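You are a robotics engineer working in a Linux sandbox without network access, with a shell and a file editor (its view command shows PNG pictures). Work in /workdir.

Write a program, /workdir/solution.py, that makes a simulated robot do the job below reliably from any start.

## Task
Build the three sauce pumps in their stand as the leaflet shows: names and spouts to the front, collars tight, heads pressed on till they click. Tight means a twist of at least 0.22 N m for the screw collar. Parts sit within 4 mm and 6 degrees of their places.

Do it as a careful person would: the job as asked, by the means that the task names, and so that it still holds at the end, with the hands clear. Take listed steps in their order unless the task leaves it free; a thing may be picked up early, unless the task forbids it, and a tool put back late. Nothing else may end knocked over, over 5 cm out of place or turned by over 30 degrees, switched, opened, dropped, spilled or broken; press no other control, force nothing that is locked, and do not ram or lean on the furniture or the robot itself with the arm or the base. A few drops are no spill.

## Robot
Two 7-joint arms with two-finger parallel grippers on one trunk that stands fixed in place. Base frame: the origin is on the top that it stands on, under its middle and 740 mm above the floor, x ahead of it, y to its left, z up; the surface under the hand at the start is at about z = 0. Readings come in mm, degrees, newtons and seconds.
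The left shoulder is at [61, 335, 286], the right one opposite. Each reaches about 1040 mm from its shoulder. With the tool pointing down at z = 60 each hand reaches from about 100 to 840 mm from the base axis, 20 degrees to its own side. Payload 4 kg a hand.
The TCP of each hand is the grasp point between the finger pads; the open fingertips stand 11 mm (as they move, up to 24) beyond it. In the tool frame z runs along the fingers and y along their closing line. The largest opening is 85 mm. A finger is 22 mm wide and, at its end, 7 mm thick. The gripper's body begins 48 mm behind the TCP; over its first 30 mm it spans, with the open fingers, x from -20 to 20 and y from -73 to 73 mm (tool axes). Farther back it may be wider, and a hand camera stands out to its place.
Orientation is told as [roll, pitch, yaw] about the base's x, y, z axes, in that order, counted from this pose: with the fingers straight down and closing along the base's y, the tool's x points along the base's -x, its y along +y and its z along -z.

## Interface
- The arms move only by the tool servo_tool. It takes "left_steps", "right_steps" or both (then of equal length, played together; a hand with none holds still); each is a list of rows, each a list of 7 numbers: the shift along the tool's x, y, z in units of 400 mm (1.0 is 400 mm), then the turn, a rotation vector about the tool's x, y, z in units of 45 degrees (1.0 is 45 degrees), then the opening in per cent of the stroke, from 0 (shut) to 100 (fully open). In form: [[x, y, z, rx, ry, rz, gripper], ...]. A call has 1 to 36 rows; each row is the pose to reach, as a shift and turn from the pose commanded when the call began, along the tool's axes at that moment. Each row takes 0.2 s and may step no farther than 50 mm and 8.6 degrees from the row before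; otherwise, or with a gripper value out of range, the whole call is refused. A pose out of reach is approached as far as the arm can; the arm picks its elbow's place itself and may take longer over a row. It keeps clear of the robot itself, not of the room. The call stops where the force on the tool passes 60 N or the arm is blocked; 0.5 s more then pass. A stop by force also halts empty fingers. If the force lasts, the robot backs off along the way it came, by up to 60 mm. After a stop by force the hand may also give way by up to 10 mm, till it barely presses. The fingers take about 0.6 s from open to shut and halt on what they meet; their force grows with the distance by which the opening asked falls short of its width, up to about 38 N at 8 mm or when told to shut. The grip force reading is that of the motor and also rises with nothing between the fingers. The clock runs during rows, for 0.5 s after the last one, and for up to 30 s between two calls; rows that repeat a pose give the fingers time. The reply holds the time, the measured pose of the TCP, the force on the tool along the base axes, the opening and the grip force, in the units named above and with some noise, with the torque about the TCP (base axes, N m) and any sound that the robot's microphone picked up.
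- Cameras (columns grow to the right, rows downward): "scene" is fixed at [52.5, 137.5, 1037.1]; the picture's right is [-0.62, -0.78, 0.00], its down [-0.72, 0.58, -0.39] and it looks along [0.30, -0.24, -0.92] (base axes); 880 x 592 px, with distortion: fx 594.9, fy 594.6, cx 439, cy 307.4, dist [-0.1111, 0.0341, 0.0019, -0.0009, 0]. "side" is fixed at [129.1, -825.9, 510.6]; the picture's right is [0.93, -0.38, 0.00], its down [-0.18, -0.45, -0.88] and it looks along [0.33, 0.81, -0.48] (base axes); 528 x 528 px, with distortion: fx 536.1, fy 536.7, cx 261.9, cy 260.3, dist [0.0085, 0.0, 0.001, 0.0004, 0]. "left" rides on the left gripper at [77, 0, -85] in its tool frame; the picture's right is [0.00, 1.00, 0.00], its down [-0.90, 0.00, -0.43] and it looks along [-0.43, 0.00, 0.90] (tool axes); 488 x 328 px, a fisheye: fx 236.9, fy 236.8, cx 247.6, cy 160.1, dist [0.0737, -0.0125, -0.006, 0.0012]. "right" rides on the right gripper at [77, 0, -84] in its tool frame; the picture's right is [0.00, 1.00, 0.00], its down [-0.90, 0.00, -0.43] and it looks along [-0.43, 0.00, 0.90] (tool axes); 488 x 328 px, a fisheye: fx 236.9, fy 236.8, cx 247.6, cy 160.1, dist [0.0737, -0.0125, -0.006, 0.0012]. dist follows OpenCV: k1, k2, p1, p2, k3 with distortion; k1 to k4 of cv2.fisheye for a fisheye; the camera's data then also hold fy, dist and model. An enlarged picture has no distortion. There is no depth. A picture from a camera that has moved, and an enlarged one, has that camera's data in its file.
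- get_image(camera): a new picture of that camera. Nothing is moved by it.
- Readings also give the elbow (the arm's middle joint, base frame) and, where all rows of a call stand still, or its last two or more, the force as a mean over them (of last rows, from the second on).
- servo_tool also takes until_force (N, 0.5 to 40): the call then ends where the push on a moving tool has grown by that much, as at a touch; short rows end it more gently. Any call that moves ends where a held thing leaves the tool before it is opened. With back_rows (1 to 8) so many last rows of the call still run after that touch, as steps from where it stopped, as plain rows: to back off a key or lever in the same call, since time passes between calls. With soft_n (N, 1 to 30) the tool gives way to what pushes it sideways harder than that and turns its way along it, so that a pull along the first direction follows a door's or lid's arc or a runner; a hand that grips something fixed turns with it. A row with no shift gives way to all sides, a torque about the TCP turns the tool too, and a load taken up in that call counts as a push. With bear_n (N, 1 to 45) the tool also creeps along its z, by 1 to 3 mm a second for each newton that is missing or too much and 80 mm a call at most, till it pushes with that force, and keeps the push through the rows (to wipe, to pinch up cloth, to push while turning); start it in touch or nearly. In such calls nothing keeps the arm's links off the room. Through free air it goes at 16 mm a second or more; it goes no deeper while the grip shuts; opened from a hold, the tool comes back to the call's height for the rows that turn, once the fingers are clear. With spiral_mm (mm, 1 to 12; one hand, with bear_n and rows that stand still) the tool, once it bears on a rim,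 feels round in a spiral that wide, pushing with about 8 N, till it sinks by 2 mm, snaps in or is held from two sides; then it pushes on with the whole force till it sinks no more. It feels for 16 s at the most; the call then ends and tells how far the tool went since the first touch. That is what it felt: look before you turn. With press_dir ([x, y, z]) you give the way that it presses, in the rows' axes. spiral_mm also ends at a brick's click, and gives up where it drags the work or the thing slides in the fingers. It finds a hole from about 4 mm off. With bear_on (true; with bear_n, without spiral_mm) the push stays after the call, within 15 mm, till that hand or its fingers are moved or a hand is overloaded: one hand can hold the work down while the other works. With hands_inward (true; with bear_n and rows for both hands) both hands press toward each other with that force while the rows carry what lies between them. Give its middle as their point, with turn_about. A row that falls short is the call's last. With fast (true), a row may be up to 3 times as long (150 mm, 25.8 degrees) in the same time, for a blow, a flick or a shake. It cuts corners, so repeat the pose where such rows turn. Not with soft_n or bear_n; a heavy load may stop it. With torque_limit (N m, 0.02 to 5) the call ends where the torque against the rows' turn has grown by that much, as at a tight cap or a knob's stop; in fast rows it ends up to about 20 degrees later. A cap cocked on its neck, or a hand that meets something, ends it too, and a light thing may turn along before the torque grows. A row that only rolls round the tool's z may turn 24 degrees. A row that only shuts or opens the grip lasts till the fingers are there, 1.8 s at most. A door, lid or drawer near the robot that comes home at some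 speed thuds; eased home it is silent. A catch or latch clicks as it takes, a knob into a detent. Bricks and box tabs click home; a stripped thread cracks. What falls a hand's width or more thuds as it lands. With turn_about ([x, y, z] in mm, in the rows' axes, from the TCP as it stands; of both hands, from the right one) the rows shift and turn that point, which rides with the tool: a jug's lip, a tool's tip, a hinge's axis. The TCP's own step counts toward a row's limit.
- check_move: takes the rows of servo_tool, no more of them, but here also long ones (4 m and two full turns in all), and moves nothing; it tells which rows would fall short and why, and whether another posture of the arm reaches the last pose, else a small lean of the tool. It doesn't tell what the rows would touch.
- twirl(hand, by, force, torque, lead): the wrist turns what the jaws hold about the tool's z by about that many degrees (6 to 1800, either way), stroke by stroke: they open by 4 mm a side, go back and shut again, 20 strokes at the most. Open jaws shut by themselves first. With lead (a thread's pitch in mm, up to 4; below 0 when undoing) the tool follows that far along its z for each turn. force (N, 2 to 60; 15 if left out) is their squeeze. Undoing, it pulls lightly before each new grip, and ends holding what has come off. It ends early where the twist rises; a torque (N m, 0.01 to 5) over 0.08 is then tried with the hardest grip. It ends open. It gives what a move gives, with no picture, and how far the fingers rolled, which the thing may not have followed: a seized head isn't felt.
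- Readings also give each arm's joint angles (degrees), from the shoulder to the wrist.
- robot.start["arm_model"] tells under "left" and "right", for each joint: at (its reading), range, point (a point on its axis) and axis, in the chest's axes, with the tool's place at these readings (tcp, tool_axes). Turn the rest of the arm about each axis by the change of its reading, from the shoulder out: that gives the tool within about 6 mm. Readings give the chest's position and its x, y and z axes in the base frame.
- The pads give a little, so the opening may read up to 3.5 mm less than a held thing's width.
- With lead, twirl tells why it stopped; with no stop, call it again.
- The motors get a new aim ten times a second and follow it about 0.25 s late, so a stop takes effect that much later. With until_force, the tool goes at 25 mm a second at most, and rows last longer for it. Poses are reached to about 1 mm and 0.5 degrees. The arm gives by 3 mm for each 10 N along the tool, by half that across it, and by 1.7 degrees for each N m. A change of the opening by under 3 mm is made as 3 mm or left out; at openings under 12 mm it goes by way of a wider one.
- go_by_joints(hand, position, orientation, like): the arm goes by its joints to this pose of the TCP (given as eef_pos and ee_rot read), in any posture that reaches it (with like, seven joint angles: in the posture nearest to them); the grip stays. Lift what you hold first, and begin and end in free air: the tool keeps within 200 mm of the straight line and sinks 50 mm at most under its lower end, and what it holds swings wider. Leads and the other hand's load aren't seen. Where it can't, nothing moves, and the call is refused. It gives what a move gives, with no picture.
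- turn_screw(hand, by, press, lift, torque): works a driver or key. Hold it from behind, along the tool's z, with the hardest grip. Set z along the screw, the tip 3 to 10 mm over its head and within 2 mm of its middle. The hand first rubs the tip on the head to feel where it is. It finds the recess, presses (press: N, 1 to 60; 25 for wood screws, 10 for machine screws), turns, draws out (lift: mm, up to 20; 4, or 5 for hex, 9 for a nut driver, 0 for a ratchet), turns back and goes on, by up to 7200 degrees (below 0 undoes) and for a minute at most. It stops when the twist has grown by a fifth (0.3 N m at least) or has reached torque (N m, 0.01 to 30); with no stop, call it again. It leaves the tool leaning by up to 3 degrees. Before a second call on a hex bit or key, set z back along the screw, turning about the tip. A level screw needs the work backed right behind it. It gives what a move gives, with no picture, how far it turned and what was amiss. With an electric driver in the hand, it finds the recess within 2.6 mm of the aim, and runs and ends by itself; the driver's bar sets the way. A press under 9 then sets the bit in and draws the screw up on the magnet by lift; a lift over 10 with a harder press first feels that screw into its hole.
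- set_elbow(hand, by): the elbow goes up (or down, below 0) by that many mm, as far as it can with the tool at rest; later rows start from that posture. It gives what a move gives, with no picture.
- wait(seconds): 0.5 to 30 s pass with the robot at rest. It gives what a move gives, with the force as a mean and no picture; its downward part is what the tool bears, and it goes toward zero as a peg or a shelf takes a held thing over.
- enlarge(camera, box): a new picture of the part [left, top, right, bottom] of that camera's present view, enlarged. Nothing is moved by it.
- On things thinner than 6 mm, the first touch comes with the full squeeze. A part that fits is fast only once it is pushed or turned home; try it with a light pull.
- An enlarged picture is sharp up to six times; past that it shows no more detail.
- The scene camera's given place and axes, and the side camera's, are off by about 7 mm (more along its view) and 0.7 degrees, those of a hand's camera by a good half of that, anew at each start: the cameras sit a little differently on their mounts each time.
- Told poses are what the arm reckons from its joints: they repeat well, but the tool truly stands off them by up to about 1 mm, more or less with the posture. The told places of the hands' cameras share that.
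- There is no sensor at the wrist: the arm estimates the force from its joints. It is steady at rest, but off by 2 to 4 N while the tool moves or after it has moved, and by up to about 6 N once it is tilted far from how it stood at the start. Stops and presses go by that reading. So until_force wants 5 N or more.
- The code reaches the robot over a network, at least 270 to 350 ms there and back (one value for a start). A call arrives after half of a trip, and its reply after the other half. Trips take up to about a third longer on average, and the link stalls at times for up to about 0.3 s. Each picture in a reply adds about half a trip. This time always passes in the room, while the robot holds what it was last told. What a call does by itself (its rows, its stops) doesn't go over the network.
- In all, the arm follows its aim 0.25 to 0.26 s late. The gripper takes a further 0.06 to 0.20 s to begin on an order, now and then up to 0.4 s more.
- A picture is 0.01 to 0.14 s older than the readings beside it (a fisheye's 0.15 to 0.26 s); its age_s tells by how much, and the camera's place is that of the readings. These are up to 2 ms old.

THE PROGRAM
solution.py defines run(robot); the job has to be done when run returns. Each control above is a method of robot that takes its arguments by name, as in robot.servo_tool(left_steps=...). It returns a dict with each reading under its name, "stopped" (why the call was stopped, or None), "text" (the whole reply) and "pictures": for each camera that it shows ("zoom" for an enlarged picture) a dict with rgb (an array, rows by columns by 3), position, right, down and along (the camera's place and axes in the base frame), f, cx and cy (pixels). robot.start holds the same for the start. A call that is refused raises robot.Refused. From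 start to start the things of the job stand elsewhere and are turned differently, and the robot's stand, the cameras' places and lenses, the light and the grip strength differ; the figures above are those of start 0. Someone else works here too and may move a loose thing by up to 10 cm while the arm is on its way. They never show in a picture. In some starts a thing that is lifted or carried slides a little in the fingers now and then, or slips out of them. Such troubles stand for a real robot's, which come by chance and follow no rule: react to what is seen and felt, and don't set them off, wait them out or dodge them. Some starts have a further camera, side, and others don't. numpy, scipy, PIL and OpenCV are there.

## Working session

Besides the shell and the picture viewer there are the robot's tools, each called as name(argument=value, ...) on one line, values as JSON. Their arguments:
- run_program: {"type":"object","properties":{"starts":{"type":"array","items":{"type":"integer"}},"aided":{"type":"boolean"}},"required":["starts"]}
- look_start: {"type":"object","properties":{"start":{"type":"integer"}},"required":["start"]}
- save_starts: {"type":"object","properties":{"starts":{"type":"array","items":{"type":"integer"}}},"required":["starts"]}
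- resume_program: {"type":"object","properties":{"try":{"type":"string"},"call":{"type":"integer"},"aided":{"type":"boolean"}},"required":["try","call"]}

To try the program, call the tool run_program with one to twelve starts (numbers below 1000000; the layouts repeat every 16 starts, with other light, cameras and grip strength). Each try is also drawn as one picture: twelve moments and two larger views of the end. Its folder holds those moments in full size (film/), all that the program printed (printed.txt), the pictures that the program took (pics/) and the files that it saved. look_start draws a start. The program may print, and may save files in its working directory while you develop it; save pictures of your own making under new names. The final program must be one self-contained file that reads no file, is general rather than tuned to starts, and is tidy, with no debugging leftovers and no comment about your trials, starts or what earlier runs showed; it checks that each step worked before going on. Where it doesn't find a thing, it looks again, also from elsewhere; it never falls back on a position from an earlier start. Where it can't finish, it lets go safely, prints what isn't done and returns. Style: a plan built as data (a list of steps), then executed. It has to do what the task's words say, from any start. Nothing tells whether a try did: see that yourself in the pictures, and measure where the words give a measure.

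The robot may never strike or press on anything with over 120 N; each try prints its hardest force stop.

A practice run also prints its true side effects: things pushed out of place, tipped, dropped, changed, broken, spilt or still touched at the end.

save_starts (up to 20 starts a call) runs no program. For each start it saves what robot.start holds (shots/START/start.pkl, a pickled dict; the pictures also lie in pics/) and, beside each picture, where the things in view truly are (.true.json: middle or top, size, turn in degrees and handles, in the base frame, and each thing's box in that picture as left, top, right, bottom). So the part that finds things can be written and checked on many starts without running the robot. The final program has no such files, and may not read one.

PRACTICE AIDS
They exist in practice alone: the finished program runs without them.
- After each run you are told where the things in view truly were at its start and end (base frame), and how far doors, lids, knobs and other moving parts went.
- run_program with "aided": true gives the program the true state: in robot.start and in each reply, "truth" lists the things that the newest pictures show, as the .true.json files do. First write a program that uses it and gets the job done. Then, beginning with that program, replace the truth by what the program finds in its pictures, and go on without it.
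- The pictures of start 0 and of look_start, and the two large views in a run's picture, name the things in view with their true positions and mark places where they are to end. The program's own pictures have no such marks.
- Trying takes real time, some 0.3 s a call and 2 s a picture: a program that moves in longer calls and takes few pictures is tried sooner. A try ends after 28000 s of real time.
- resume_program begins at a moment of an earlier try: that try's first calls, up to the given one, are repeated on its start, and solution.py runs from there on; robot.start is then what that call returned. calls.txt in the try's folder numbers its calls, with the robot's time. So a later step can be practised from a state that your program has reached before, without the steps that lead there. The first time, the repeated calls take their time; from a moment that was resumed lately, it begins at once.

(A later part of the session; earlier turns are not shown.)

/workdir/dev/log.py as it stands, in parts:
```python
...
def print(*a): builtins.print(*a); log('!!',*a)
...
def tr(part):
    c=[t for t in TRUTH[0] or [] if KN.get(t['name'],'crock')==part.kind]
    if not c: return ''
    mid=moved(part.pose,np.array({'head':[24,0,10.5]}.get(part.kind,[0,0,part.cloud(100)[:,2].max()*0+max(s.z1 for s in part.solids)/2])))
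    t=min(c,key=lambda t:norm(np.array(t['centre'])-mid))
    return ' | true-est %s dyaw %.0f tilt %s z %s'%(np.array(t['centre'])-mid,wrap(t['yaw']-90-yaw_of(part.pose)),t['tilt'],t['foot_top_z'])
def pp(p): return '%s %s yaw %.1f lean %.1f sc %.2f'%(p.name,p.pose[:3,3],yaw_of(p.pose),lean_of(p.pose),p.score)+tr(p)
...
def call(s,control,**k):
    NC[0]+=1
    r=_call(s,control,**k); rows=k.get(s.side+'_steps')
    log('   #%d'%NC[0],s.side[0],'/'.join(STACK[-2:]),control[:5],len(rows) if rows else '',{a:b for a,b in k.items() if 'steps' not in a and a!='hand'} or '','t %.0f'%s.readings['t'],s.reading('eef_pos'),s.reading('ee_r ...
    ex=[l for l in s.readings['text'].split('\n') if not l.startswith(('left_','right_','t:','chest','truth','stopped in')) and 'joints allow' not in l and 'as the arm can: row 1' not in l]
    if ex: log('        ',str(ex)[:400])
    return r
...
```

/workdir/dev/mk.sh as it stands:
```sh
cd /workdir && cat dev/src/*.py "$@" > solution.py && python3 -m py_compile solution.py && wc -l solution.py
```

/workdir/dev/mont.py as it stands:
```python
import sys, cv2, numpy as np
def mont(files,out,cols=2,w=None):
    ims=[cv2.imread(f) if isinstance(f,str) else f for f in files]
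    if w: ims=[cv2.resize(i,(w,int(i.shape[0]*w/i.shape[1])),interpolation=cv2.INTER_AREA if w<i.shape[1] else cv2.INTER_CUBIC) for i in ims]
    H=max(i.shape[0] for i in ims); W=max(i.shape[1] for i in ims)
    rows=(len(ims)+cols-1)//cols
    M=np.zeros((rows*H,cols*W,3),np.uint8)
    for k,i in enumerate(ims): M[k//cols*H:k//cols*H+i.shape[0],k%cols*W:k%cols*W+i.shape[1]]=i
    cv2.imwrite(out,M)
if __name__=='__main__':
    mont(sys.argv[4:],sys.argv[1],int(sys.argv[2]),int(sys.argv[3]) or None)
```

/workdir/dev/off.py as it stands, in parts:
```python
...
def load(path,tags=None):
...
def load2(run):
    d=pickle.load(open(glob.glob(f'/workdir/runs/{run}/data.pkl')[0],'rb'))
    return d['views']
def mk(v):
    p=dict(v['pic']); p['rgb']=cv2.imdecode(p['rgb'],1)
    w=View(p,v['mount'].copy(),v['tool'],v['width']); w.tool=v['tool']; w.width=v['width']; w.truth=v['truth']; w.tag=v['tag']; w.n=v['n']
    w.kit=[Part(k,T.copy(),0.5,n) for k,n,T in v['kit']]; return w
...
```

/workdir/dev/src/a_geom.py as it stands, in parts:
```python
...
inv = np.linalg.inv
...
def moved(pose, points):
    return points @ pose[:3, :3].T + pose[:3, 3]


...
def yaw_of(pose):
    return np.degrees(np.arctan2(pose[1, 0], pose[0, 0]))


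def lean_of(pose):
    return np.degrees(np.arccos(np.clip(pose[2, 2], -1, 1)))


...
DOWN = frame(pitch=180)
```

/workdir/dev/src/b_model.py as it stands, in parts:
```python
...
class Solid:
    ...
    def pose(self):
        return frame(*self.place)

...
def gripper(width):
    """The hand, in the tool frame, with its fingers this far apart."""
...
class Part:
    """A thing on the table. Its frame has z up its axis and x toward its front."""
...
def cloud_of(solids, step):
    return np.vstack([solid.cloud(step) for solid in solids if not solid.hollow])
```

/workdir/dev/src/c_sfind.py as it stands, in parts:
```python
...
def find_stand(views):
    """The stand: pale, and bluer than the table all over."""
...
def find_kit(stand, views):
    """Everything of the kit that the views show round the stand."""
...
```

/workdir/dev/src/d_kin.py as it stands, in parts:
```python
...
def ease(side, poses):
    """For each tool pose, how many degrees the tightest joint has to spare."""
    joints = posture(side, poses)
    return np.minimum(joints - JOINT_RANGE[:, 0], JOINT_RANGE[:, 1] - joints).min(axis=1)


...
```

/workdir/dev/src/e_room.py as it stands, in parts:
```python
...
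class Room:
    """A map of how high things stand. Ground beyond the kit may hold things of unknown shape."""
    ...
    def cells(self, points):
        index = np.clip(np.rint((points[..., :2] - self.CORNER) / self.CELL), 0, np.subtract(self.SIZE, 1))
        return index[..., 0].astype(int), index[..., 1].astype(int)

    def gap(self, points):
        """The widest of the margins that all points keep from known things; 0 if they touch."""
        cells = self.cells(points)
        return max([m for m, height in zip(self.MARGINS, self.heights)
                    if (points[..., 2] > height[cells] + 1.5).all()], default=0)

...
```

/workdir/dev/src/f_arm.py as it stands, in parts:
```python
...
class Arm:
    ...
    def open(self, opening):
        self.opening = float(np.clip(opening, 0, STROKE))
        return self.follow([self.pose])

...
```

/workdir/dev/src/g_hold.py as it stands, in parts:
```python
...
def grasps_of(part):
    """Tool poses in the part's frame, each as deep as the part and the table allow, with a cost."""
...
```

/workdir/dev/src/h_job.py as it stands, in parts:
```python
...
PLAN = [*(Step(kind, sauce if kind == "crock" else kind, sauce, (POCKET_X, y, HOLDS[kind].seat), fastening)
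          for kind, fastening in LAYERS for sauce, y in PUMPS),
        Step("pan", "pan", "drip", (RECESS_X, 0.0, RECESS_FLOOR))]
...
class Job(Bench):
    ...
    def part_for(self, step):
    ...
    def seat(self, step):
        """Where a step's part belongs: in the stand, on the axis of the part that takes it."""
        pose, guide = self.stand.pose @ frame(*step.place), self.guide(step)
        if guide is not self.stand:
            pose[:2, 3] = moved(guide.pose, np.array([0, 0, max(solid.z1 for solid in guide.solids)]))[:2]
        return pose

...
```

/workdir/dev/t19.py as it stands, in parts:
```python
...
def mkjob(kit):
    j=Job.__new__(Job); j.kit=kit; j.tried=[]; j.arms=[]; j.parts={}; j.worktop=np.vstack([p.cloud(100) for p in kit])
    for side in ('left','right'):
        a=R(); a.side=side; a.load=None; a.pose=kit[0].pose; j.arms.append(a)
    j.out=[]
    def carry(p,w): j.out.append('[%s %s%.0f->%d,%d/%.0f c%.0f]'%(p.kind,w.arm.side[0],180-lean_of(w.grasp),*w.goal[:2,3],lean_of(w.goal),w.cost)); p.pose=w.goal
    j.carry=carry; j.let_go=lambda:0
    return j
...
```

```bash
cd /workdir && cat > dev/t21.py <<'E'
exec(open('/workdir/dev/t19.py').read().split("if __name__")[0])
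for run in ('25','30'):
  kit=[Part(k,T,0.5,n) for k,n,T in pickle.load(open(f'v/kit{run}.pkl','rb'))]
  j=mkjob(kit)
  for step in PLAN[:12]: j.part_for(step).pose=j.seat(step)
  h=j.part_for(PLAN[12]); print(pp(h),'stand',kit[0].pose[:2,3],[p.pose[:2,3] for p in kit if 'rack' in p.kind])
  room=j.room(h); hand=np.vstack([cloud_of(gripper(round(26 + e)), 10) for e in (0, 9)]); n=0
  for g,c in grasps_of(h):
    t=h.pose@g; e=ease('right',t)[0]
    if 180-lean_of(g)<40 and c<19 and abs(inv(g)[1,3])<0.1 and n<16 and e>-3 and abs(yaw_of(g@DOWN))<90:
        P=moved(t,hand); bad=P[P[:,2]<=room.heights[0][room.cells(P)]+1.5]; n+=1
        print(' lean %.0f turn %.0f'%(180-lean_of(g),yaw_of(g@DOWN)),t[:3,3].round(),'ease %.0f gap'%e,room.gap(P),len(bad),bad.mean(0).round() if len(bad) else '','goal ease %.0f'%ease('right',j.seat(PLAN[12])@g)[0])
E
OMP_NUM_THREADS=1 python3 dev/t21.py
```

```text
head xyz [ 505.55 -640.28    0.  ] yaw -172.0 lean 0.0 score 0.50 stand [ 455.47 -476.93] [array([ 417.52, -799.73]), array([ 387.38, -704.24])]
 lean 0 turn 0 [ 506. -640.   27.] ease 33 gap 0 93 [ 522. -601.   71.] goal ease 39
 lean 12 turn 0 [ 502. -641.   29.] ease 19 gap 0 81 [ 487. -587.   65.] goal ease 21
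 lean 12 turn 0 [ 509. -640.   29.] ease 50 gap 0 276 [ 595. -623.  106.] goal ease 45
 lean 24 turn 0 [ 497. -641.   29.] ease 13 gap 0 69 [ 477. -589.   62.] goal ease 2
 lean 24 turn 0 [ 514. -639.   29.] ease 33 gap 0 671 [ 628. -623.  119.] goal ease 28
 lean 36 turn 0 [ 492. -642.   29.] ease 19 gap 0 44 [ 470. -592.   55.] goal ease -22
 lean 36 turn 0 [ 519. -638.   29.] ease 13 gap 0 1819 [ 639. -625.  124.] goal ease 12
 lean 0 turn -15 [ 506. -640.   27.] ease 33 gap 0 73 [ 536. -613.   69.] goal ease 39
 lean 12 turn -15 [ 502. -640.   29.] ease 15 gap 0 90 [ 493. -586.   63.] goal ease 21
 lean 12 turn -15 [ 510. -641.   29.] ease 48 gap 0 249 [ 605. -649.  111.] goal ease 45
 lean 24 turn -15 [ 497. -639.   29.] ease 4 gap 0 124 [ 485. -584.   64.] goal ease 2
 lean 24 turn -15 [ 514. -641.   29.] ease 28 gap 0 602 [ 629. -651.  118.] goal ease 28
 lean 36 turn -15 [ 492. -639.   29.] ease 2 gap 0 131 [ 476. -585.   58.] goal ease -21
 lean 36 turn -15 [ 519. -642.   29.] ease 2 gap 0 1530 [ 639. -646.  120.] goal ease 12
 lean 0 turn 15 [ 506. -640.   27.] ease 33 gap 0 80 [ 502. -592.   65.] goal ease 39
 lean 12 turn 15 [ 502. -642.   29.] ease 24 gap 0 35 [ 483. -592.   62.] goal ease 23
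head xyz [ 434.39 -695.01    0.  ] yaw -178.4 lean 0.0 score 0.50 stand [ 393.6  -528.62] [array([ 419.34, -849.99]), array([ 451.  , -773.59])]
 lean 0 turn 0 [ 434. -695.   27.] ease 30 gap 0 63 [ 428. -645.   57.] goal ease 31
 lean 12 turn 0 [ 430. -695.   29.] ease 18 gap 0 80 [ 421. -641.   65.] goal ease 19
 lean 12 turn 0 [ 438. -695.   29.] ease 46 gap 0 35 [ 436. -650.   48.] goal ease 43
 lean 24 turn 0 [ 426. -695.   29.] ease 13 gap 0 70 [ 411. -640.   64.] goal ease 3
 lean 24 turn 0 [ 443. -695.   29.] ease 38 gap 0 16 [ 440. -661.   26.] goal ease 34
 lean 36 turn 0 [ 421. -695.   29.] ease 21 gap 0 47 [ 402. -642.   57.] goal ease -5
 lean 36 turn 0 [ 448. -695.   29.] ease 20 gap 0 196 [ 597. -689.   93.] goal ease 19
 lean 0 turn -15 [ 434. -695.   27.] ease 30 gap 0 30 [ 434. -649.   46.] goal ease 31
 lean 12 turn -15 [ 431. -694.   29.] ease 13 gap 0 79 [ 427. -640.   64.] goal ease 18
 lean 12 turn -15 [ 438. -696.   29.] ease 49 gap 0 10 [ 438. -663.   22.] goal ease 43
 lean 24 turn -15 [ 426. -693.   29.] ease 4 gap 0 130 [ 418. -637.   65.] goal ease -1
 lean 24 turn -15 [ 443. -697.   29.] ease 33 gap 0 8 [ 441. -665.   20.] goal ease 33
 lean 36 turn -15 [ 421. -692.   29.] ease 4 gap 0 171 [ 408. -638.   59.] goal ease -52
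 lean 36 turn -15 [ 448. -698.   29.] ease 11 gap 0 78 [ 599. -713.   95.] goal ease 18
 lean 0 turn 15 [ 434. -695.   27.] ease 30 gap 0 64 [ 423. -644.   59.] goal ease 31
 lean 12 turn 15 [ 431. -696.   29.] ease 23 gap 0 41 [ 414. -644.   63.] goal ease 20
```

```bash
cd /workdir && sh dev/mk.sh dev/log.py && python3 -m pyflakes solution.py 2>/dev/null | head; python3 - <<'E'
import ast,builtins,re
src=open('/workdir/solution.py').read(); t=ast.parse(src)
names={n.id for n in ast.walk(t) if isinstance(n,ast.Name) and isinstance(n.ctx,ast.Load)}
defs={n.id for n in ast.walk(t) if isinstance(n,ast.Name) and not isinstance(n.ctx,ast.Load)}|{n.name for n in ast.walk(t) if isinstance(n,(ast.FunctionDef,ast.ClassDef,ast.ExceptHandler))}|{a.arg for a in ast.walk(t) if isinstance(a,ast.arg)}|{(a.asname or a.name) for a in ast.walk(t) if isinstance(a,ast.alias)}
print(names-defs-set(dir(builtins)))
print({m for m in re.findall(r'(?:self|job|arm)\.(\w+)\(',src)}-defs)
E
```

```text
1571 solution.py
set()
{'transpose'}
```

run_program(starts=[7,64,65,67,68,72,73,74,78,79], aided=true)

```text
start 7: the simulator could not run this start; take another

start 64: the simulator could not run this start; take another

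start 65: the program did not end by itself; ended at 74 s after 53 calls; force stops 0; side effects: none; picture: runs/014_start65/film.png
truly, at the start (base frame, mm): pump stand middle [414.0, -355.0, 13.0], turned 90.0 degrees; steak crock middle [472.0, -163.0, 39.0], turned -30.0 degrees; pump barrel middle [201.0, -782.0, 45.0], turned 117.0 degrees; pump plunger middle [359.0, -695.0, 30.0], turned -90.0 degrees; chili crock middle [615.0, -105.0, 39.0], turned -2.0 degrees; pump barrel middle [560.0, -684.0, 45.0], turned -79.0 degrees; pump plunger middle [425.0, -695.0, 30.0], turned -90.0 degrees; mustard crock middle [480.0, -37.0, 39.0], turned 7.0 degrees; pump barrel middle [244.0, -626.0, 45.0], turned -131.0 degrees; pump plunger middle [491.0, -694.0, 30.0], turned -90.0 degrees; drip pan middle [145.0, -463.0, 9.0], turned -155.0 degrees; screw collar middle [384.0, -125.0, 9.0], turned -73.0 degrees; pump head middle [320.0, -555.0, 11.0], turned 164.0 degrees; screw collar middle [304.0, -247.0, 9.0], turned 88.0 degrees; pump head middle [399.0, -574.0, 11.0], turned -108.0 degrees; screw collar middle [228.0, -148.0, 9.0], turned -53.0 degrees
truly, at the end (base frame, mm): pump stand middle [414.0, -355.0, 13.0], turned 90.0 degrees; steak crock middle [472.0, -163.0, 39.0], turned -30.0 degrees; pump barrel middle [201.0, -782.0, 45.0], turned 117.0 degrees; pump plunger middle [359.0, -695.0, 30.0], turned -90.0 degrees; chili crock middle [615.0, -105.0, 39.0], turned -2.0 degrees; pump barrel middle [560.0, -684.0, 45.0], turned -79.0 degrees; pump plunger middle [425.0, -695.0, 30.0], turned -90.0 degrees; mustard crock middle [480.0, -37.0, 39.0], turned 7.0 degrees; pump barrel middle [244.0, -626.0, 45.0], turned -131.0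 degrees; pump plunger middle [491.0, -694.0, 30.0], turned -90.0 degrees; drip pan middle [145.0, -463.0, 9.0], turned -155.0 degrees; screw collar middle [384.0, -125.0, 9.0], turned -73.0 degrees; pump head middle [320.0, -555.0, 11.0], turned 164.0 degrees; screw collar middle [304.0, -247.0, 9.0], turned 88.0 degrees; pump head middle [399.0, -574.0, 11.0], turned -108.0 degrees; screw collar middle [228.0, -148.0, 9.0], turned -53.0 degrees

start 67: the simulator could not run this start; take another

start 68: the simulator could not run this start; take another

start 72: the program ran to its end; ended at 298 s after 124 calls; force stops 0; side effects: none; picture: runs/014_start72/film.png
truly, at the start (base frame, mm): pump stand middle [415.0, -524.0, 13.0], turned -90.0 degrees; steak crock middle [542.0, -153.0, 39.0], turned 96.0 degrees; pump barrel middle [266.0, -864.0, 45.0], turned 65.0 degrees; pump plunger middle [396.0, -793.0, 30.0], turned -89.0 degrees; chili crock middle [157.0, -394.0, 39.0], turned -80.0 degrees; pump barrel middle [209.0, -708.0, 45.0], turned 63.0 degrees; pump plunger middle [462.0, -792.0, 30.0], turned -89.0 degrees; mustard crock middle [469.0, -321.0, 39.0], turned -53.0 degrees; pump barrel middle [330.0, -905.0, 45.0], turned 14.0 degrees; pump plunger middle [528.0, -791.0, 30.0], turned -89.0 degrees; drip pan middle [208.0, -546.0, 9.0], turned -134.0 degrees; screw collar middle [338.0, -292.0, 9.0], turned -180.0 degrees; pump head middle [324.0, -758.0, 11.0], turned -1.0 degrees; screw collar middle [304.0, -369.0, 9.0], turned 86.0 degrees; pump head middle [407.0, -712.0, 11.0], turned 62.0 degrees; screw collar middle [337.0, -189.0, 9.0], turned 63.0 degrees
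truly, at the end (base frame, mm): pump stand middle [415.0, -524.0, 13.0], turned -90.0 degrees; steak crock middle [442.0, -436.0, 47.0], turned -90.0 degrees; pump barrel middle [266.0, -864.0, 45.0], turned 65.0 degrees; pump plunger middle [396.0, -793.0, 30.0], turned -89.0 degrees; chili crock middle [157.0, -394.0, 39.0], turned -80.0 degrees; pump barrel middle [209.0, -708.0, 45.0], turned 63.0 degrees; pump plunger middle [462.0, -792.0, 30.0], turned -89.0 degrees; mustard crock middle [469.0, -321.0, 39.0], turned -53.0 degrees; pump barrel middle [330.0, -905.0, 45.0], turned 14.0 degrees; pump plunger middle [528.0, -791.0, 30.0], turned -89.0 degrees; drip pan middle [208.0, -546.0, 9.0], turned -134.0 degrees; screw collar middle [338.0, -292.0, 9.0], turned -180.0 degrees; pump head middle [324.0, -758.0, 11.0], turned -1.0 degrees; screw collar middle [304.0, -369.0, 9.0], turned 86.0 degrees; pump head middle [407.0, -712.0, 11.0], turned 62.0 degrees; screw collar middle [337.0, -189.0, 9.0], turned 63.0 degrees
chili crock: its name can't be made out
chili crock: its name can't be made out
chili crock: its name can't be made out
chili crock: its name can't be made out
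chili crock: its name can't be made out
chili crock: its name can't be made out
chili crock: its name can't be made out
Not done: chili crock, mustard crock, steak barrel, chili barrel, mustard barrel, steak collar, chili collar, mustard collar, steak plunger, chili plunger, mustard plunger, steak head, chili head, mustard head, drip pan

start 73: the program ran to its end; ended at 106 s after 58 calls; force stops 0; side effects: none; picture: runs/014_start73/film.png
truly, at the start (base frame, mm): pump stand middle [456.0, -471.0, 13.0], turned -90.0 degrees; steak crock middle [567.0, -68.0, 39.0], turned -115.0 degrees; pump barrel middle [127.0, -656.0, 45.0], turned -28.0 degrees; pump plunger middle [322.0, -701.0, 30.0], turned -92.0 degrees; chili crock middle [450.0, -243.0, 39.0], turned -86.0 degrees; pump barrel middle [600.0, -758.0, 45.0], turned 24.0 degrees; pump plunger middle [388.0, -704.0, 30.0], turned -92.0 degrees; mustard crock middle [563.0, -179.0, 39.0], turned -156.0 degrees; pump barrel middle [519.0, -749.0, 45.0], turned -159.0 degrees; pump plunger middle [454.0, -706.0, 30.0], turned -92.0 degrees; drip pan middle [216.0, -473.0, 9.0], turned 32.0 degrees; screw collar middle [384.0, -106.0, 9.0], turned -117.0 degrees; pump head middle [237.0, -651.0, 11.0], turned -115.0 degrees; screw collar middle [334.0, -277.0, 9.0], turned 108.0 degrees; pump head middle [373.0, -640.0, 11.0], turned -94.0 degrees; screw collar middle [191.0, -242.0, 9.0], turned -102.0 degrees
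truly, at the end (base frame, mm): pump stand middle [456.0, -471.0, 13.0], turned -90.0 degrees; steak crock middle [567.0, -68.0, 39.0], turned -115.0 degrees; pump barrel middle [127.0, -656.0, 45.0], turned -28.0 degrees; pump plunger middle [322.0, -701.0, 30.0], turned -92.0 degrees; chili crock middle [450.0, -243.0, 39.0], turned -86.0 degrees; pump barrel middle [600.0, -758.0, 45.0], turned 24.0 degrees; pump plunger middle [388.0, -704.0, 30.0], turned -92.0 degrees; mustard crock middle [563.0, -179.0, 39.0], turned -156.0 degrees; pump barrel middle [519.0, -749.0, 45.0], turned -159.0 degrees; pump plunger middle [454.0, -706.0, 30.0], turned -92.0 degrees; drip pan middle [216.0, -473.0, 9.0], turned 32.0 degrees; screw collar middle [384.0, -106.0, 9.0], turned -117.0 degrees; pump head middle [237.0, -651.0, 11.0], turned -115.0 degrees; screw collar middle [334.0, -277.0, 9.0], turned 108.0 degrees; pump head middle [373.0, -640.0, 11.0], turned -94.0 degrees; screw collar middle [191.0, -242.0, 9.0], turned -102.0 degrees
the left arm stopped on its way: out of reach
Not done: steak crock, chili crock, mustard crock, steak barrel, chili barrel, mustard barrel, steak collar, chili collar, mustard collar, steak plunger, chili plunger, mustard plunger, steak head, chili head, mustard head, drip pan

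start 74: the simulator could not run this start; take another

start 78: the simulator could not run this start; take another

start 79: the program ran to its end; ended at 394 s after 168 calls; force stops 0; side effects: none; picture: runs/014_start79/film.png
truly, at the start (base frame, mm): pump stand middle [435.0, 35.0, 13.0], turned -97.0 degrees; steak crock middle [507.0, 300.0, 39.0], turned 38.0 degrees; pump barrel middle [284.0, -265.0, 45.0], turned -28.0 degrees; pump plunger middle [375.0, -266.0, 30.0], turned -98.0 degrees; chili crock middle [218.0, 97.0, 39.0], turned 72.0 degrees; pump barrel middle [595.0, -302.0, 45.0], turned -130.0 degrees; pump plunger middle [440.0, -275.0, 30.0], turned -98.0 degrees; mustard crock middle [206.0, 317.0, 39.0], turned -151.0 degrees; pump barrel middle [438.0, -404.0, 45.0], turned 160.0 degrees; pump plunger middle [506.0, -284.0, 30.0], turned -98.0 degrees; drip pan middle [202.0, -90.0, 9.0], turned -174.0 degrees; screw collar middle [410.0, 231.0, 9.0], turned -66.0 degrees; pump head middle [228.0, -157.0, 11.0], turned -87.0 degrees; screw collar middle [246.0, 193.0, 9.0], turned -75.0 degrees; pump head middle [388.0, -198.0, 11.0], turned -109.0 degrees; screw collar middle [331.0, 273.0, 9.0], turned -57.0 degrees
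truly, at the end (base frame, mm): pump stand middle [435.0, 35.0, 13.0], turned -97.0 degrees; steak crock middle [473.0, 120.0, 47.0], turned -97.0 degrees; pump barrel middle [284.0, -265.0, 45.0], turned -28.0 degrees; pump plunger middle [375.0, -266.0, 30.0], turned -98.0 degrees; chili crock middle [461.0, 33.0, 47.0], turned -97.0 degrees; pump barrel middle [595.0, -302.0, 45.0], turned -130.0 degrees; pump plunger middle [440.0, -275.0, 30.0], turned -98.0 degrees; mustard crock middle [206.0, 317.0, 39.0], turned -151.0 degrees; pump barrel middle [438.0, -404.0, 45.0], turned 160.0 degrees; pump plunger middle [506.0, -284.0, 30.0], turned -98.0 degrees; drip pan middle [202.0, -90.0, 9.0], turned -174.0 degrees; screw collar middle [410.0, 231.0, 9.0], turned -66.0 degrees; pump head middle [228.0, -157.0, 11.0], turned -87.0 degrees; screw collar middle [246.0, 193.0, 9.0], turned -75.0 degrees; pump head middle [388.0, -198.0, 11.0], turned -109.0 degrees; screw collar middle [331.0, 273.0, 9.0], turned -57.0 degrees
mustard crock: the right arm finds no clear way
mustard crock: the right arm finds no clear way
mustard crock: the right arm finds no clear way
mustard crock: the right arm finds no clear way
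mustard crock: the right arm finds no clear way
mustard crock: the right arm finds no clear way
mustard crock: the right arm finds no clear way
Not done: mustard crock, steak barrel, chili barrel, mustard barrel, steak collar, chili collar, mustard collar, steak plunger, chili plunger, mustard plunger, steak head, chili head, mustard head, drip pan
```

```bash
cd /workdir; free -m; cat /sys/fs/cgroup/memory.max /sys/fs/cgroup/memory.peak 2>/dev/null; cat /sys/fs/cgroup/memory.events 2>/dev/null | tr '\n' ' '; ls -d runs/014*; ls runs/014_start65; cat runs/014_start65/printed.txt; tail -3 runs/014_start65/calls.txt | cut -c1-200; tail -4 runs/014_start65/log.txt | cut -c1-200; echo; tail -n 7 runs/014_start73/log.txt | cut -c1-250
```

```text
               total        used        free      shared  buff/cache   available
Mem:            3984         347        3650          13         206        3637
Swap:              0           0           0
runs/014_start64
runs/014_start65
runs/014_start67
runs/014_start68
runs/014_start7
runs/014_start72
runs/014_start73
runs/014_start74
runs/014_start78
runs/014_start79
calls.txt
film
film.png
log.txt
pics
printed.txt
solution.py
51 73.2 s set_elbow
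52 73.5 s enlarge
53 74.0 s enlarge
   #50 r survey/orbit servo 8  t 72 [ 370.1 -321.   219.2] [  0.5  -0.1 -59.4] F [ 0.3  0.2 -0.7] w 85.1 q [-35  10 -41 116   7  56 111] 
   #51 r survey/orbit set_e  {'by': 300} t 73 [ 370.  -320.1  220. ] [  0.4   0.  -59.5] F [ 1.5 -0.4 -0.2] w 85.1 q [-35  10 -41 116   7  56 110] 
   #52 picture 28 f 382
   #53 picture 29 f 1030

   #55 l survey/orbit servo 1  t 100 [ 191.7 -141.8  230. ] [ 0.1 -0.3 -9.8] F [ 1.1 -0.9  0.2] w 85.1 q [ 65  29 -15  84   8  68 109] 
   #56 picture 30 f 445
   #57 picture 31 f 1131
   #58 l survey/orbit servo 10  t 106 [ 181.  -233.6  224.3] [ 0.2  0.2 35. ] F [ 0.7 -0.3  0.9] w 85.1 q [76 40 -4 63  3 77 66] 
!! the left arm stopped on its way: out of reach
!! Not done: steak crock, chili crock, mustard crock, steak barrel, chili barrel, mustard barrel, steak collar, chili collar, mustard collar, steak plunger, chili plunger, mustard plunger, steak head, chili head, mustard head, drip pan
end real 709
```

```bash
cd /workdir && for s in 7 64 67 68 74 78; do echo $s $(ls runs/014_start$s) $(tail -1 runs/014_start$s/log.txt 2>/dev/null| cut -c1-60); done; dmesg 2>/dev/null | grep -i -E "oom|killed" | tail -3 | cut -c1-200; cat > dev/t24.py <<'E'
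import resource
exec(open('/workdir/dev/off.py').read())
mem=lambda:resource.getrusage(0).ru_maxrss//1024
al=load2(sys.argv[1]); n=[i for i,v in enumerate(al) if not v['tag'].startswith('survey')][0]; print('base',mem())
t=time.time(); vs=[mk(v) for v in al[:n]]; print(len(vs),'views',mem(),time.time()-t)
mt={v['side']:v['mount'] for v in al[n:]}
for w,v in zip(vs,al): w.mount=mt.get(v['side'],al[n-1]['mount'])
t=time.time(); st=find_stand(vs[:18]); print('stand',mem(),time.time()-t,pp(st))
t=time.time(); kit=find_kit(st,vs); print('kit',mem(),time.time()-t,len(kit),' '.join('%s %.2f'%(p.name,p.score) for p in kit))
t=time.time(); r=Room(kit,np.empty((0,3))); print('room',mem(),time.time()-t)
t=time.time(); r=Room(kit,np.empty((0,3))); print('room',mem(),time.time()-t)
E
OMP_NUM_THREADS=1 python3 dev/t24.py 014_start72; grep -v "^   #" runs/014_start72/log.txt | cut -c1-150 | sed -n '1,8p;23,60p' | sed 's/| true-est/|/' | head -44
```

```text
7 log.txt pics printed.txt solution.py #51 picture 29 f 1039
64 log.txt pics printed.txt solution.py #54 picture 29 f 1041
67 log.txt pics printed.txt solution.py #53 picture 29 f 1030
68 log.txt pics printed.txt solution.py #54 picture 29 f 1041
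74 log.txt pics printed.txt solution.py #52 picture 29 f 1030
78 log.txt pics printed.txt solution.py #52 picture 29 f 1030
base 87
40 views 470 0.7183401584625244
stand 473 1.2732486724853516 stand xyz [ 415.56 -524.27    0.  ] yaw 179.8 lean 0.0 score 0.62
kit 606 28.628902912139893 20 stand 0.62 leaflet 0.60 pan 0.61 chili 0.58 mustard 0.56 steak 0.51 barrel rack 0.77 plunger rack 0.51 collar 0.78 collar 0.75 collar 0.72 barrel 0.65 barrel 0.61 barrel 0.59 head 0.63 head 0.60 head 0.58 plunger 0.50 plunger 0.50 plunger 0.50
room 647 0.20631694793701172
room 647 0.08270645141601562
mount left [-0.56, -1.41, 2.65, -0.08, 0.11, -0.27]
mount right [-0.52, -0.03, 0.9, 0.39, -0.19, -0.31]
kit stand [ 415.3 -524.     0. ] yaw 179.8 lean 0.0 sc 0.67 | [-0.3 -0.   0. ] dyaw 0 tilt 0 z [0.0, 26.0]
kit leaflet [ 541.9 -521.5    0. ] yaw -179.9 lean 0.0 sc 0.61
kit pan [ 208.4 -545.8    0. ] yaw 135.6 lean 0.0 sc 0.65 | [-0.4 -0.2  0. ] dyaw 0 tilt 0 z [0.0, 18.0]
kit chili [ 157.6 -394.2    0. ] yaw 10.8 lean 0.0 sc 0.58 | [-0.6  0.2  0. ] dyaw 179 tilt 0 z [0.0, 78.0]
kit mustard [ 469.8 -320.9    0. ] yaw 37.6 lean 0.0 sc 0.54 | [-0.8 -0.1  0. ] dyaw 179 tilt 0 z [0.0, 78.0]
kit steak [ 543.  -152.8    0. ] yaw 5.5 lean 0.0 sc 0.51 | [-1.  -0.2  0. ] dyaw 0 tilt 0 z [0.0, 78.0]
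==== STEP steak crock real 791
  refit find_name 1 True steak [ 542.8 -152.8    0. ] yaw 4.4 lean 0.0 sc 0.56 | [-0.8 -0.2  0. ] dyaw 2 tilt 0 z [0.0, 78.0]
  refit find_name 1 True steak [ 542.8 -153.7    0. ] yaw 7.2 lean 0.0 sc 0.57 | [-0.8  0.7  0. ] dyaw -1 tilt 0 z [0.0, 78.0]
  refit find_name 1 True steak [ 542.4 -153.3    0. ] yaw 4.5 lean 0.0 sc 0.59 | [-0.4  0.3  0. ] dyaw 1 tilt 0 z [0.0, 78.0]
  refit find_name 1 True steak [ 542.1 -152.9    0. ] yaw 6.1 lean 0.0 sc 0.64 | [-0.1 -0.1  0. ] dyaw -0 tilt 0 z [0.0, 78.0]
  strokes [22.   7.2  5.6  7.2]
  named steak [ 542.1 -152.9    0. ] yaw 6.1 lean 0.0 sc 0.64 | [-0.1 -0.1  0. ] dyaw -0 tilt 0 z [0.0, 78.0]
  way right cost 24 lean 0 turn 90
  refit pick 1 True steak [ 542.6 -153.2    0. ] yaw 6.0 lean 0.0 sc 0.72 | [-0.6  0.2  0. ] dyaw -0 tilt 0 z [0.0, 78.0]
  refit pick 2 True steak [ 542.4 -153.1    0. ] yaw 5.8 lean 0.0 sc 0.64 | [-0.4  0.1  0. ] dyaw 0 tilt 0 z [0.0, 78.0]
  -> -0.21502622129180793
  refit set_in 1 True stand [ 415.5 -524.3    0. ] yaw 179.9 lean 0.0 sc 0.68 | [-0.5  0.3  0. ] dyaw 0 tilt 0 z [0.0, 26.0]
  inhand False steak [ 441.3 -436.    49.8] yaw -180.0 lean 0.1 sc 0.64 | [ 0.7 -0.1  0.2] dyaw 0 tilt 0 z [50.0, 128.0]
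  -> -0.10000000000000142
  refit check 2 True steak [ 442.4 -436.     7.9] yaw 179.9 lean 0.0 sc 0.59 | [-0.4  0.   0.1] dyaw 0 tilt 0 z [8.0, 86.0]
  misfit [ 0.5 -0.1  0. ]
==== STEP chili crock real 874
  refit find_name 1 True chili [ 157.6 -392.9    0. ] yaw 12.7 lean 0.0 sc 0.66 | [-0.6 -1.1  0. ] dyaw 177 tilt 0 z [0.0, 78.0]
  strokes [4.2 nan nan nan]
!! chili crock: its name can't be made out
  refit find_name 1 True chili [ 157.4 -393.1    0. ] yaw 12.6 lean 0.0 sc 0.65 | [-0.4 -0.9  0. ] dyaw 177 tilt 0 z [0.0, 78.0]
  strokes [3.7 nan nan nan]
!! chili crock: its name can't be made out
  refit find_name 1 True chili [ 157.3 -393.5    0. ] yaw 12.4 lean 0.0 sc 0.66 | [-0.3 -0.5  0. ] dyaw 178 tilt 0 z [0.0, 78.0]
  strokes [3.7 nan nan nan]
!! chili crock: its name can't be made out
  refit find_name 1 True chili [ 157.2 -393.6    0. ] yaw 12.3 lean 0.0 sc 0.65 | [-0.2 -0.4  0. ] dyaw 178 tilt 0 z [0.0, 78.0]
  strokes [ 4. nan nan nan]
!! chili crock: its name can't be made out
  refit find_name 1 True chili [ 157.1 -393.6    0. ] yaw 12.1 lean 0.0 sc 0.66 | [-0.1 -0.4  0. ] dyaw 178 tilt 0 z [0.0, 78.0]
  strokes [3.6 nan nan nan]
!! chili crock: its name can't be made out
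  refit find_name 1 True chili [ 157.2 -393.5    0. ] yaw 12.3 lean 0.0 sc 0.66 | [-0.2 -0.5  0. ] dyaw 178 tilt 0 z [0.0, 78.0]
  strokes [ 4. nan nan nan]
!! chili crock: its name can't be made out
  refit find_name 1 True chili [ 157.2 -393.5    0. ] yaw 12.3 lean 0.0 sc 0.65 | [-0.2 -0.5  0. ] dyaw 178 tilt 0 z [0.0, 78.0]
```

```bash
cd /workdir && grep -n "stopped\|reach\|clear" runs/014_start7[239]/log.txt runs/013_start2/log.txt | grep -v "row 1'\]\|force on the tool\|twist at" | cut -c1-260 | head -8; sed -n '/#4[6-9] \|#5[0-8] /p' runs/014_start73/log.txt | grep " l " | cut -c1-150; sed -n '/STEP mustard crock/,$p' runs/014_start79/log.txt | cut -c1-170 | head -8; tail -2 runs/014_start73/calls.txt; sed -n 1,3p runs/014_start73/printed.txt | cut -c1-100
```

```text
runs/014_start73/log.txt:59:!! the left arm stopped on its way: out of reach
runs/014_start79/log.txt:153:   #116 l set_in servo 2 {'bear_n': 10, 'spiral_mm': 4, 'press_dir': [1.2246467991473532e-16, -0.0, 1.0]} t 263 [471.9 118.9  62.2] [ -0.1  -0.2 -96.6] F [-0.1  1.   0.1] w 55.9 q [ 44  40  26 102 -25  43 -88] stopped in row 2 (lef
runs/014_start79/log.txt:223:!! mustard crock: the right arm finds no clear way
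runs/014_start79/log.txt:224:!! mustard crock: the right arm finds no clear way
runs/014_start79/log.txt:225:!! mustard crock: the right arm finds no clear way
runs/014_start79/log.txt:226:!! mustard crock: the right arm finds no clear way
runs/014_start79/log.txt:227:!! mustard crock: the right arm finds no clear way
runs/014_start79/log.txt:228:!! mustard crock: the right arm finds no clear way
   #54 l survey/orbit servo 30  t 98 [ 229.1 -123.9  230.2] [ 0.1 -0.2 -4.2] F [ 0.7 -0.4 -0.8] w 85.1 q [ 60  28 -15  84   8  68 108] 
   #55 l survey/orbit servo 1  t 100 [ 191.7 -141.8  230. ] [ 0.1 -0.3 -9.8] F [ 1.1 -0.9  0.2] w 85.1 q [ 65  29 -15  84   8  68 109] 
   #58 l survey/orbit servo 10  t 106 [ 181.  -233.6  224.3] [ 0.2  0.2 35. ] F [ 0.7 -0.3  0.9] w 85.1 q [76 40 -4 63  3 77 66] 
==== STEP mustard crock real 982
   #161 r find_name servo 20  t 364 [321.1 215.4 145.7] [   0.    -0.1 -103.4] F [-1.6 -1.3  1.7] w 85.3 q [ 54  50 -24  63  19  71   0] 
   #162 r find_name servo 22  t 370 [207.8 319.9 139.5] [ 0.1  0.  29.3] F [-1.2 -2.3  1.3] w 85.3 q [ 64  64 -46  42  41  85 116] 
   #163 r find_name set_e  {'by': 300} t 373 [207.8 320.2 139.8] [ 0.2 -0.1 29.3] F [ 1.  -0.2  1.2] w 85.3 q [ 74  58  -9  43   7  79 129] 
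   #164 picture 63 f 1005
  refit find_name 1 True mustard [205.4 317.4   0. ] yaw 28.6 lean 0.0 sc 0.73 | true-est [ 0.6 -0.4  0. ] dyaw 90 tilt 0 z [0.0, 78.0]
!! mustard crock: the right arm finds no clear way
!! mustard crock: the right arm finds no clear way
57 101.9 s enlarge
58 106.2 s servo_tool
the left arm stopped on its way: out of reach
Not done: steak crock, chili crock, mustard crock, steak barrel, chili barrel, mustard barrel, steak
```

```bash
cd /workdir && sed -i "s/ and 'as the arm can: row 1' not in l/ and not l.endswith('as the arm can: row 1')/" dev/log.py; grep -v "joints allow" runs/014_start79/log.txt | sed -n '/named steak/,/STEP chili/p' | sed 's/ q \[[^]]*\]//; s/| true-est/|/; s/{.until_force.: .}//; s/{.bear_n[^}]*}/SPIRAL/' | grep -v picture | cut -c1-190 | tail -n 19; grep "inhand\|misfit\|strokes" runs/014_start79/log.txt | cut -c1-170
```

```text
  refit set_in 1 True stand [435.6  36.1   0. ] yaw 173.2 lean 0.0 sc 0.79 | [-0.6 -1.1  0. ] dyaw -0 tilt 0 z [0.0, 26.0]
   #107 l set_in servo 3  t 247 [471.5 118.7 104. ] [  0.1   0.  -96.8] F [-0.1 -1.  -1.6] w 55.9 
  inhand False steak [471.7 119.5  49.8] yaw 173.2 lean 0.1 sc 0.72 | [0.4 0.5 0.2] dyaw -0 tilt 0 z [49.0, 128.0]
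   #109 l set_in/align servo 3  t 251 [472.5 120.3  90.9] [  0.1   0.  -96.8] F [-0.2  0.4 -0.3] w 55.9 
   #110 l set_in/align servo 1  t 252 [471.8 119.2  88.4] [ -0.4  -0.1 -96.8] F [-0.8  0.6 -1.2] w 55.9 
   #111 l set_in/align servo 1  t 253 [472.  118.8  85.8] [  0.1  -0.1 -96.8] F [-0.3 -1.6 -1.5] w 55.9 
   #112 l set_in/align servo 1  t 254 [472.2 120.3  83.9] [  0.1  -0.1 -96.8] F [ 1.1 -1.2 -1.9] w 55.9 
   #113 l set_in/align servo 1  t 255 [472.1 119.3  82.4] [  0.1   0.  -96.8] F [ 1.  -0.7 -2.1] w 55.9 
   #114 l set_in/lower servo 8  t 257 [471.7 118.9  77.3] [  0.1   0.  -96.8] F [-0.6 -1.6 -1.3] w 55.9 stopped in row 5 (left hand): the force on the tool changed by as much as was asked; t
  -> 15.099999999999994
  inhand False steak [471.9 119.7  23.1] yaw 173.2 lean 0.1 sc 0.72 | [ 1.2  0.3 -0.1] dyaw -0 tilt 0 z [23.0, 101.0]
   #116 l set_in servo 2 SPIRAL t 263 [471.9 118.9  62.2] [ -0.1  -0.2 -96.6] F [-0.1  1.   0.1] w 55.9 stopped in row 2 (left hand): it sank and bears again, or is held from two sides; the 
         ['the left tool went since the first touch: [0.1, 0.1, -15.0]']
   #117 l set_in servo 1  t 265 [471.8 118.8  62.2] [ -0.1  -0.2 -96.5] F [-0.1  0.8  0.4] w 65.3 
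   #118 l check servo 4  t 266 [472.2 119.9 126.4] [  0.1   0.1 -96.9] F [ 0.2  0.4 -1. ] w 65.3 
   #120 l check/peek servo 3  t 269 [464.9  60.7 146.4] [  0.    0.1 -96.9] F [ 0.1 -0.5 -1.1] w 65.3 
  refit check 2 True steak [472.6 121.    8. ] yaw 173.2 lean 0.2 sc 0.69 | [ 0.3 -1.1  0. ] dyaw -0 tilt 0 z [8.0, 86.0]
  misfit [ 0.8 -0.   0.2]
==== STEP chili crock real 911
  strokes [ 2.4  2.4  2.7 42.5]
  inhand False steak [471.7 119.5  49.8] yaw 173.2 lean 0.1 sc 0.72 | true-est [0.4 0.5 0.2] dyaw -0 tilt 0 z [49.0, 128.0]
  inhand False steak [471.9 119.7  23.1] yaw 173.2 lean 0.1 sc 0.72 | true-est [ 1.2  0.3 -0.1] dyaw -0 tilt 0 z [23.0, 101.0]
  misfit [ 0.8 -0.   0.2]
  strokes [ 3.9  3.8  7.  70.2]
  inhand False chili [461.1  33.9  50.2] yaw 173.0 lean 0.0 sc 0.69 | true-est [ 0.9 -1.9 -0.2] dyaw 0 tilt 0 z [50.0, 129.0]
  misfit [ 1.1 -0.3  0.5]
```

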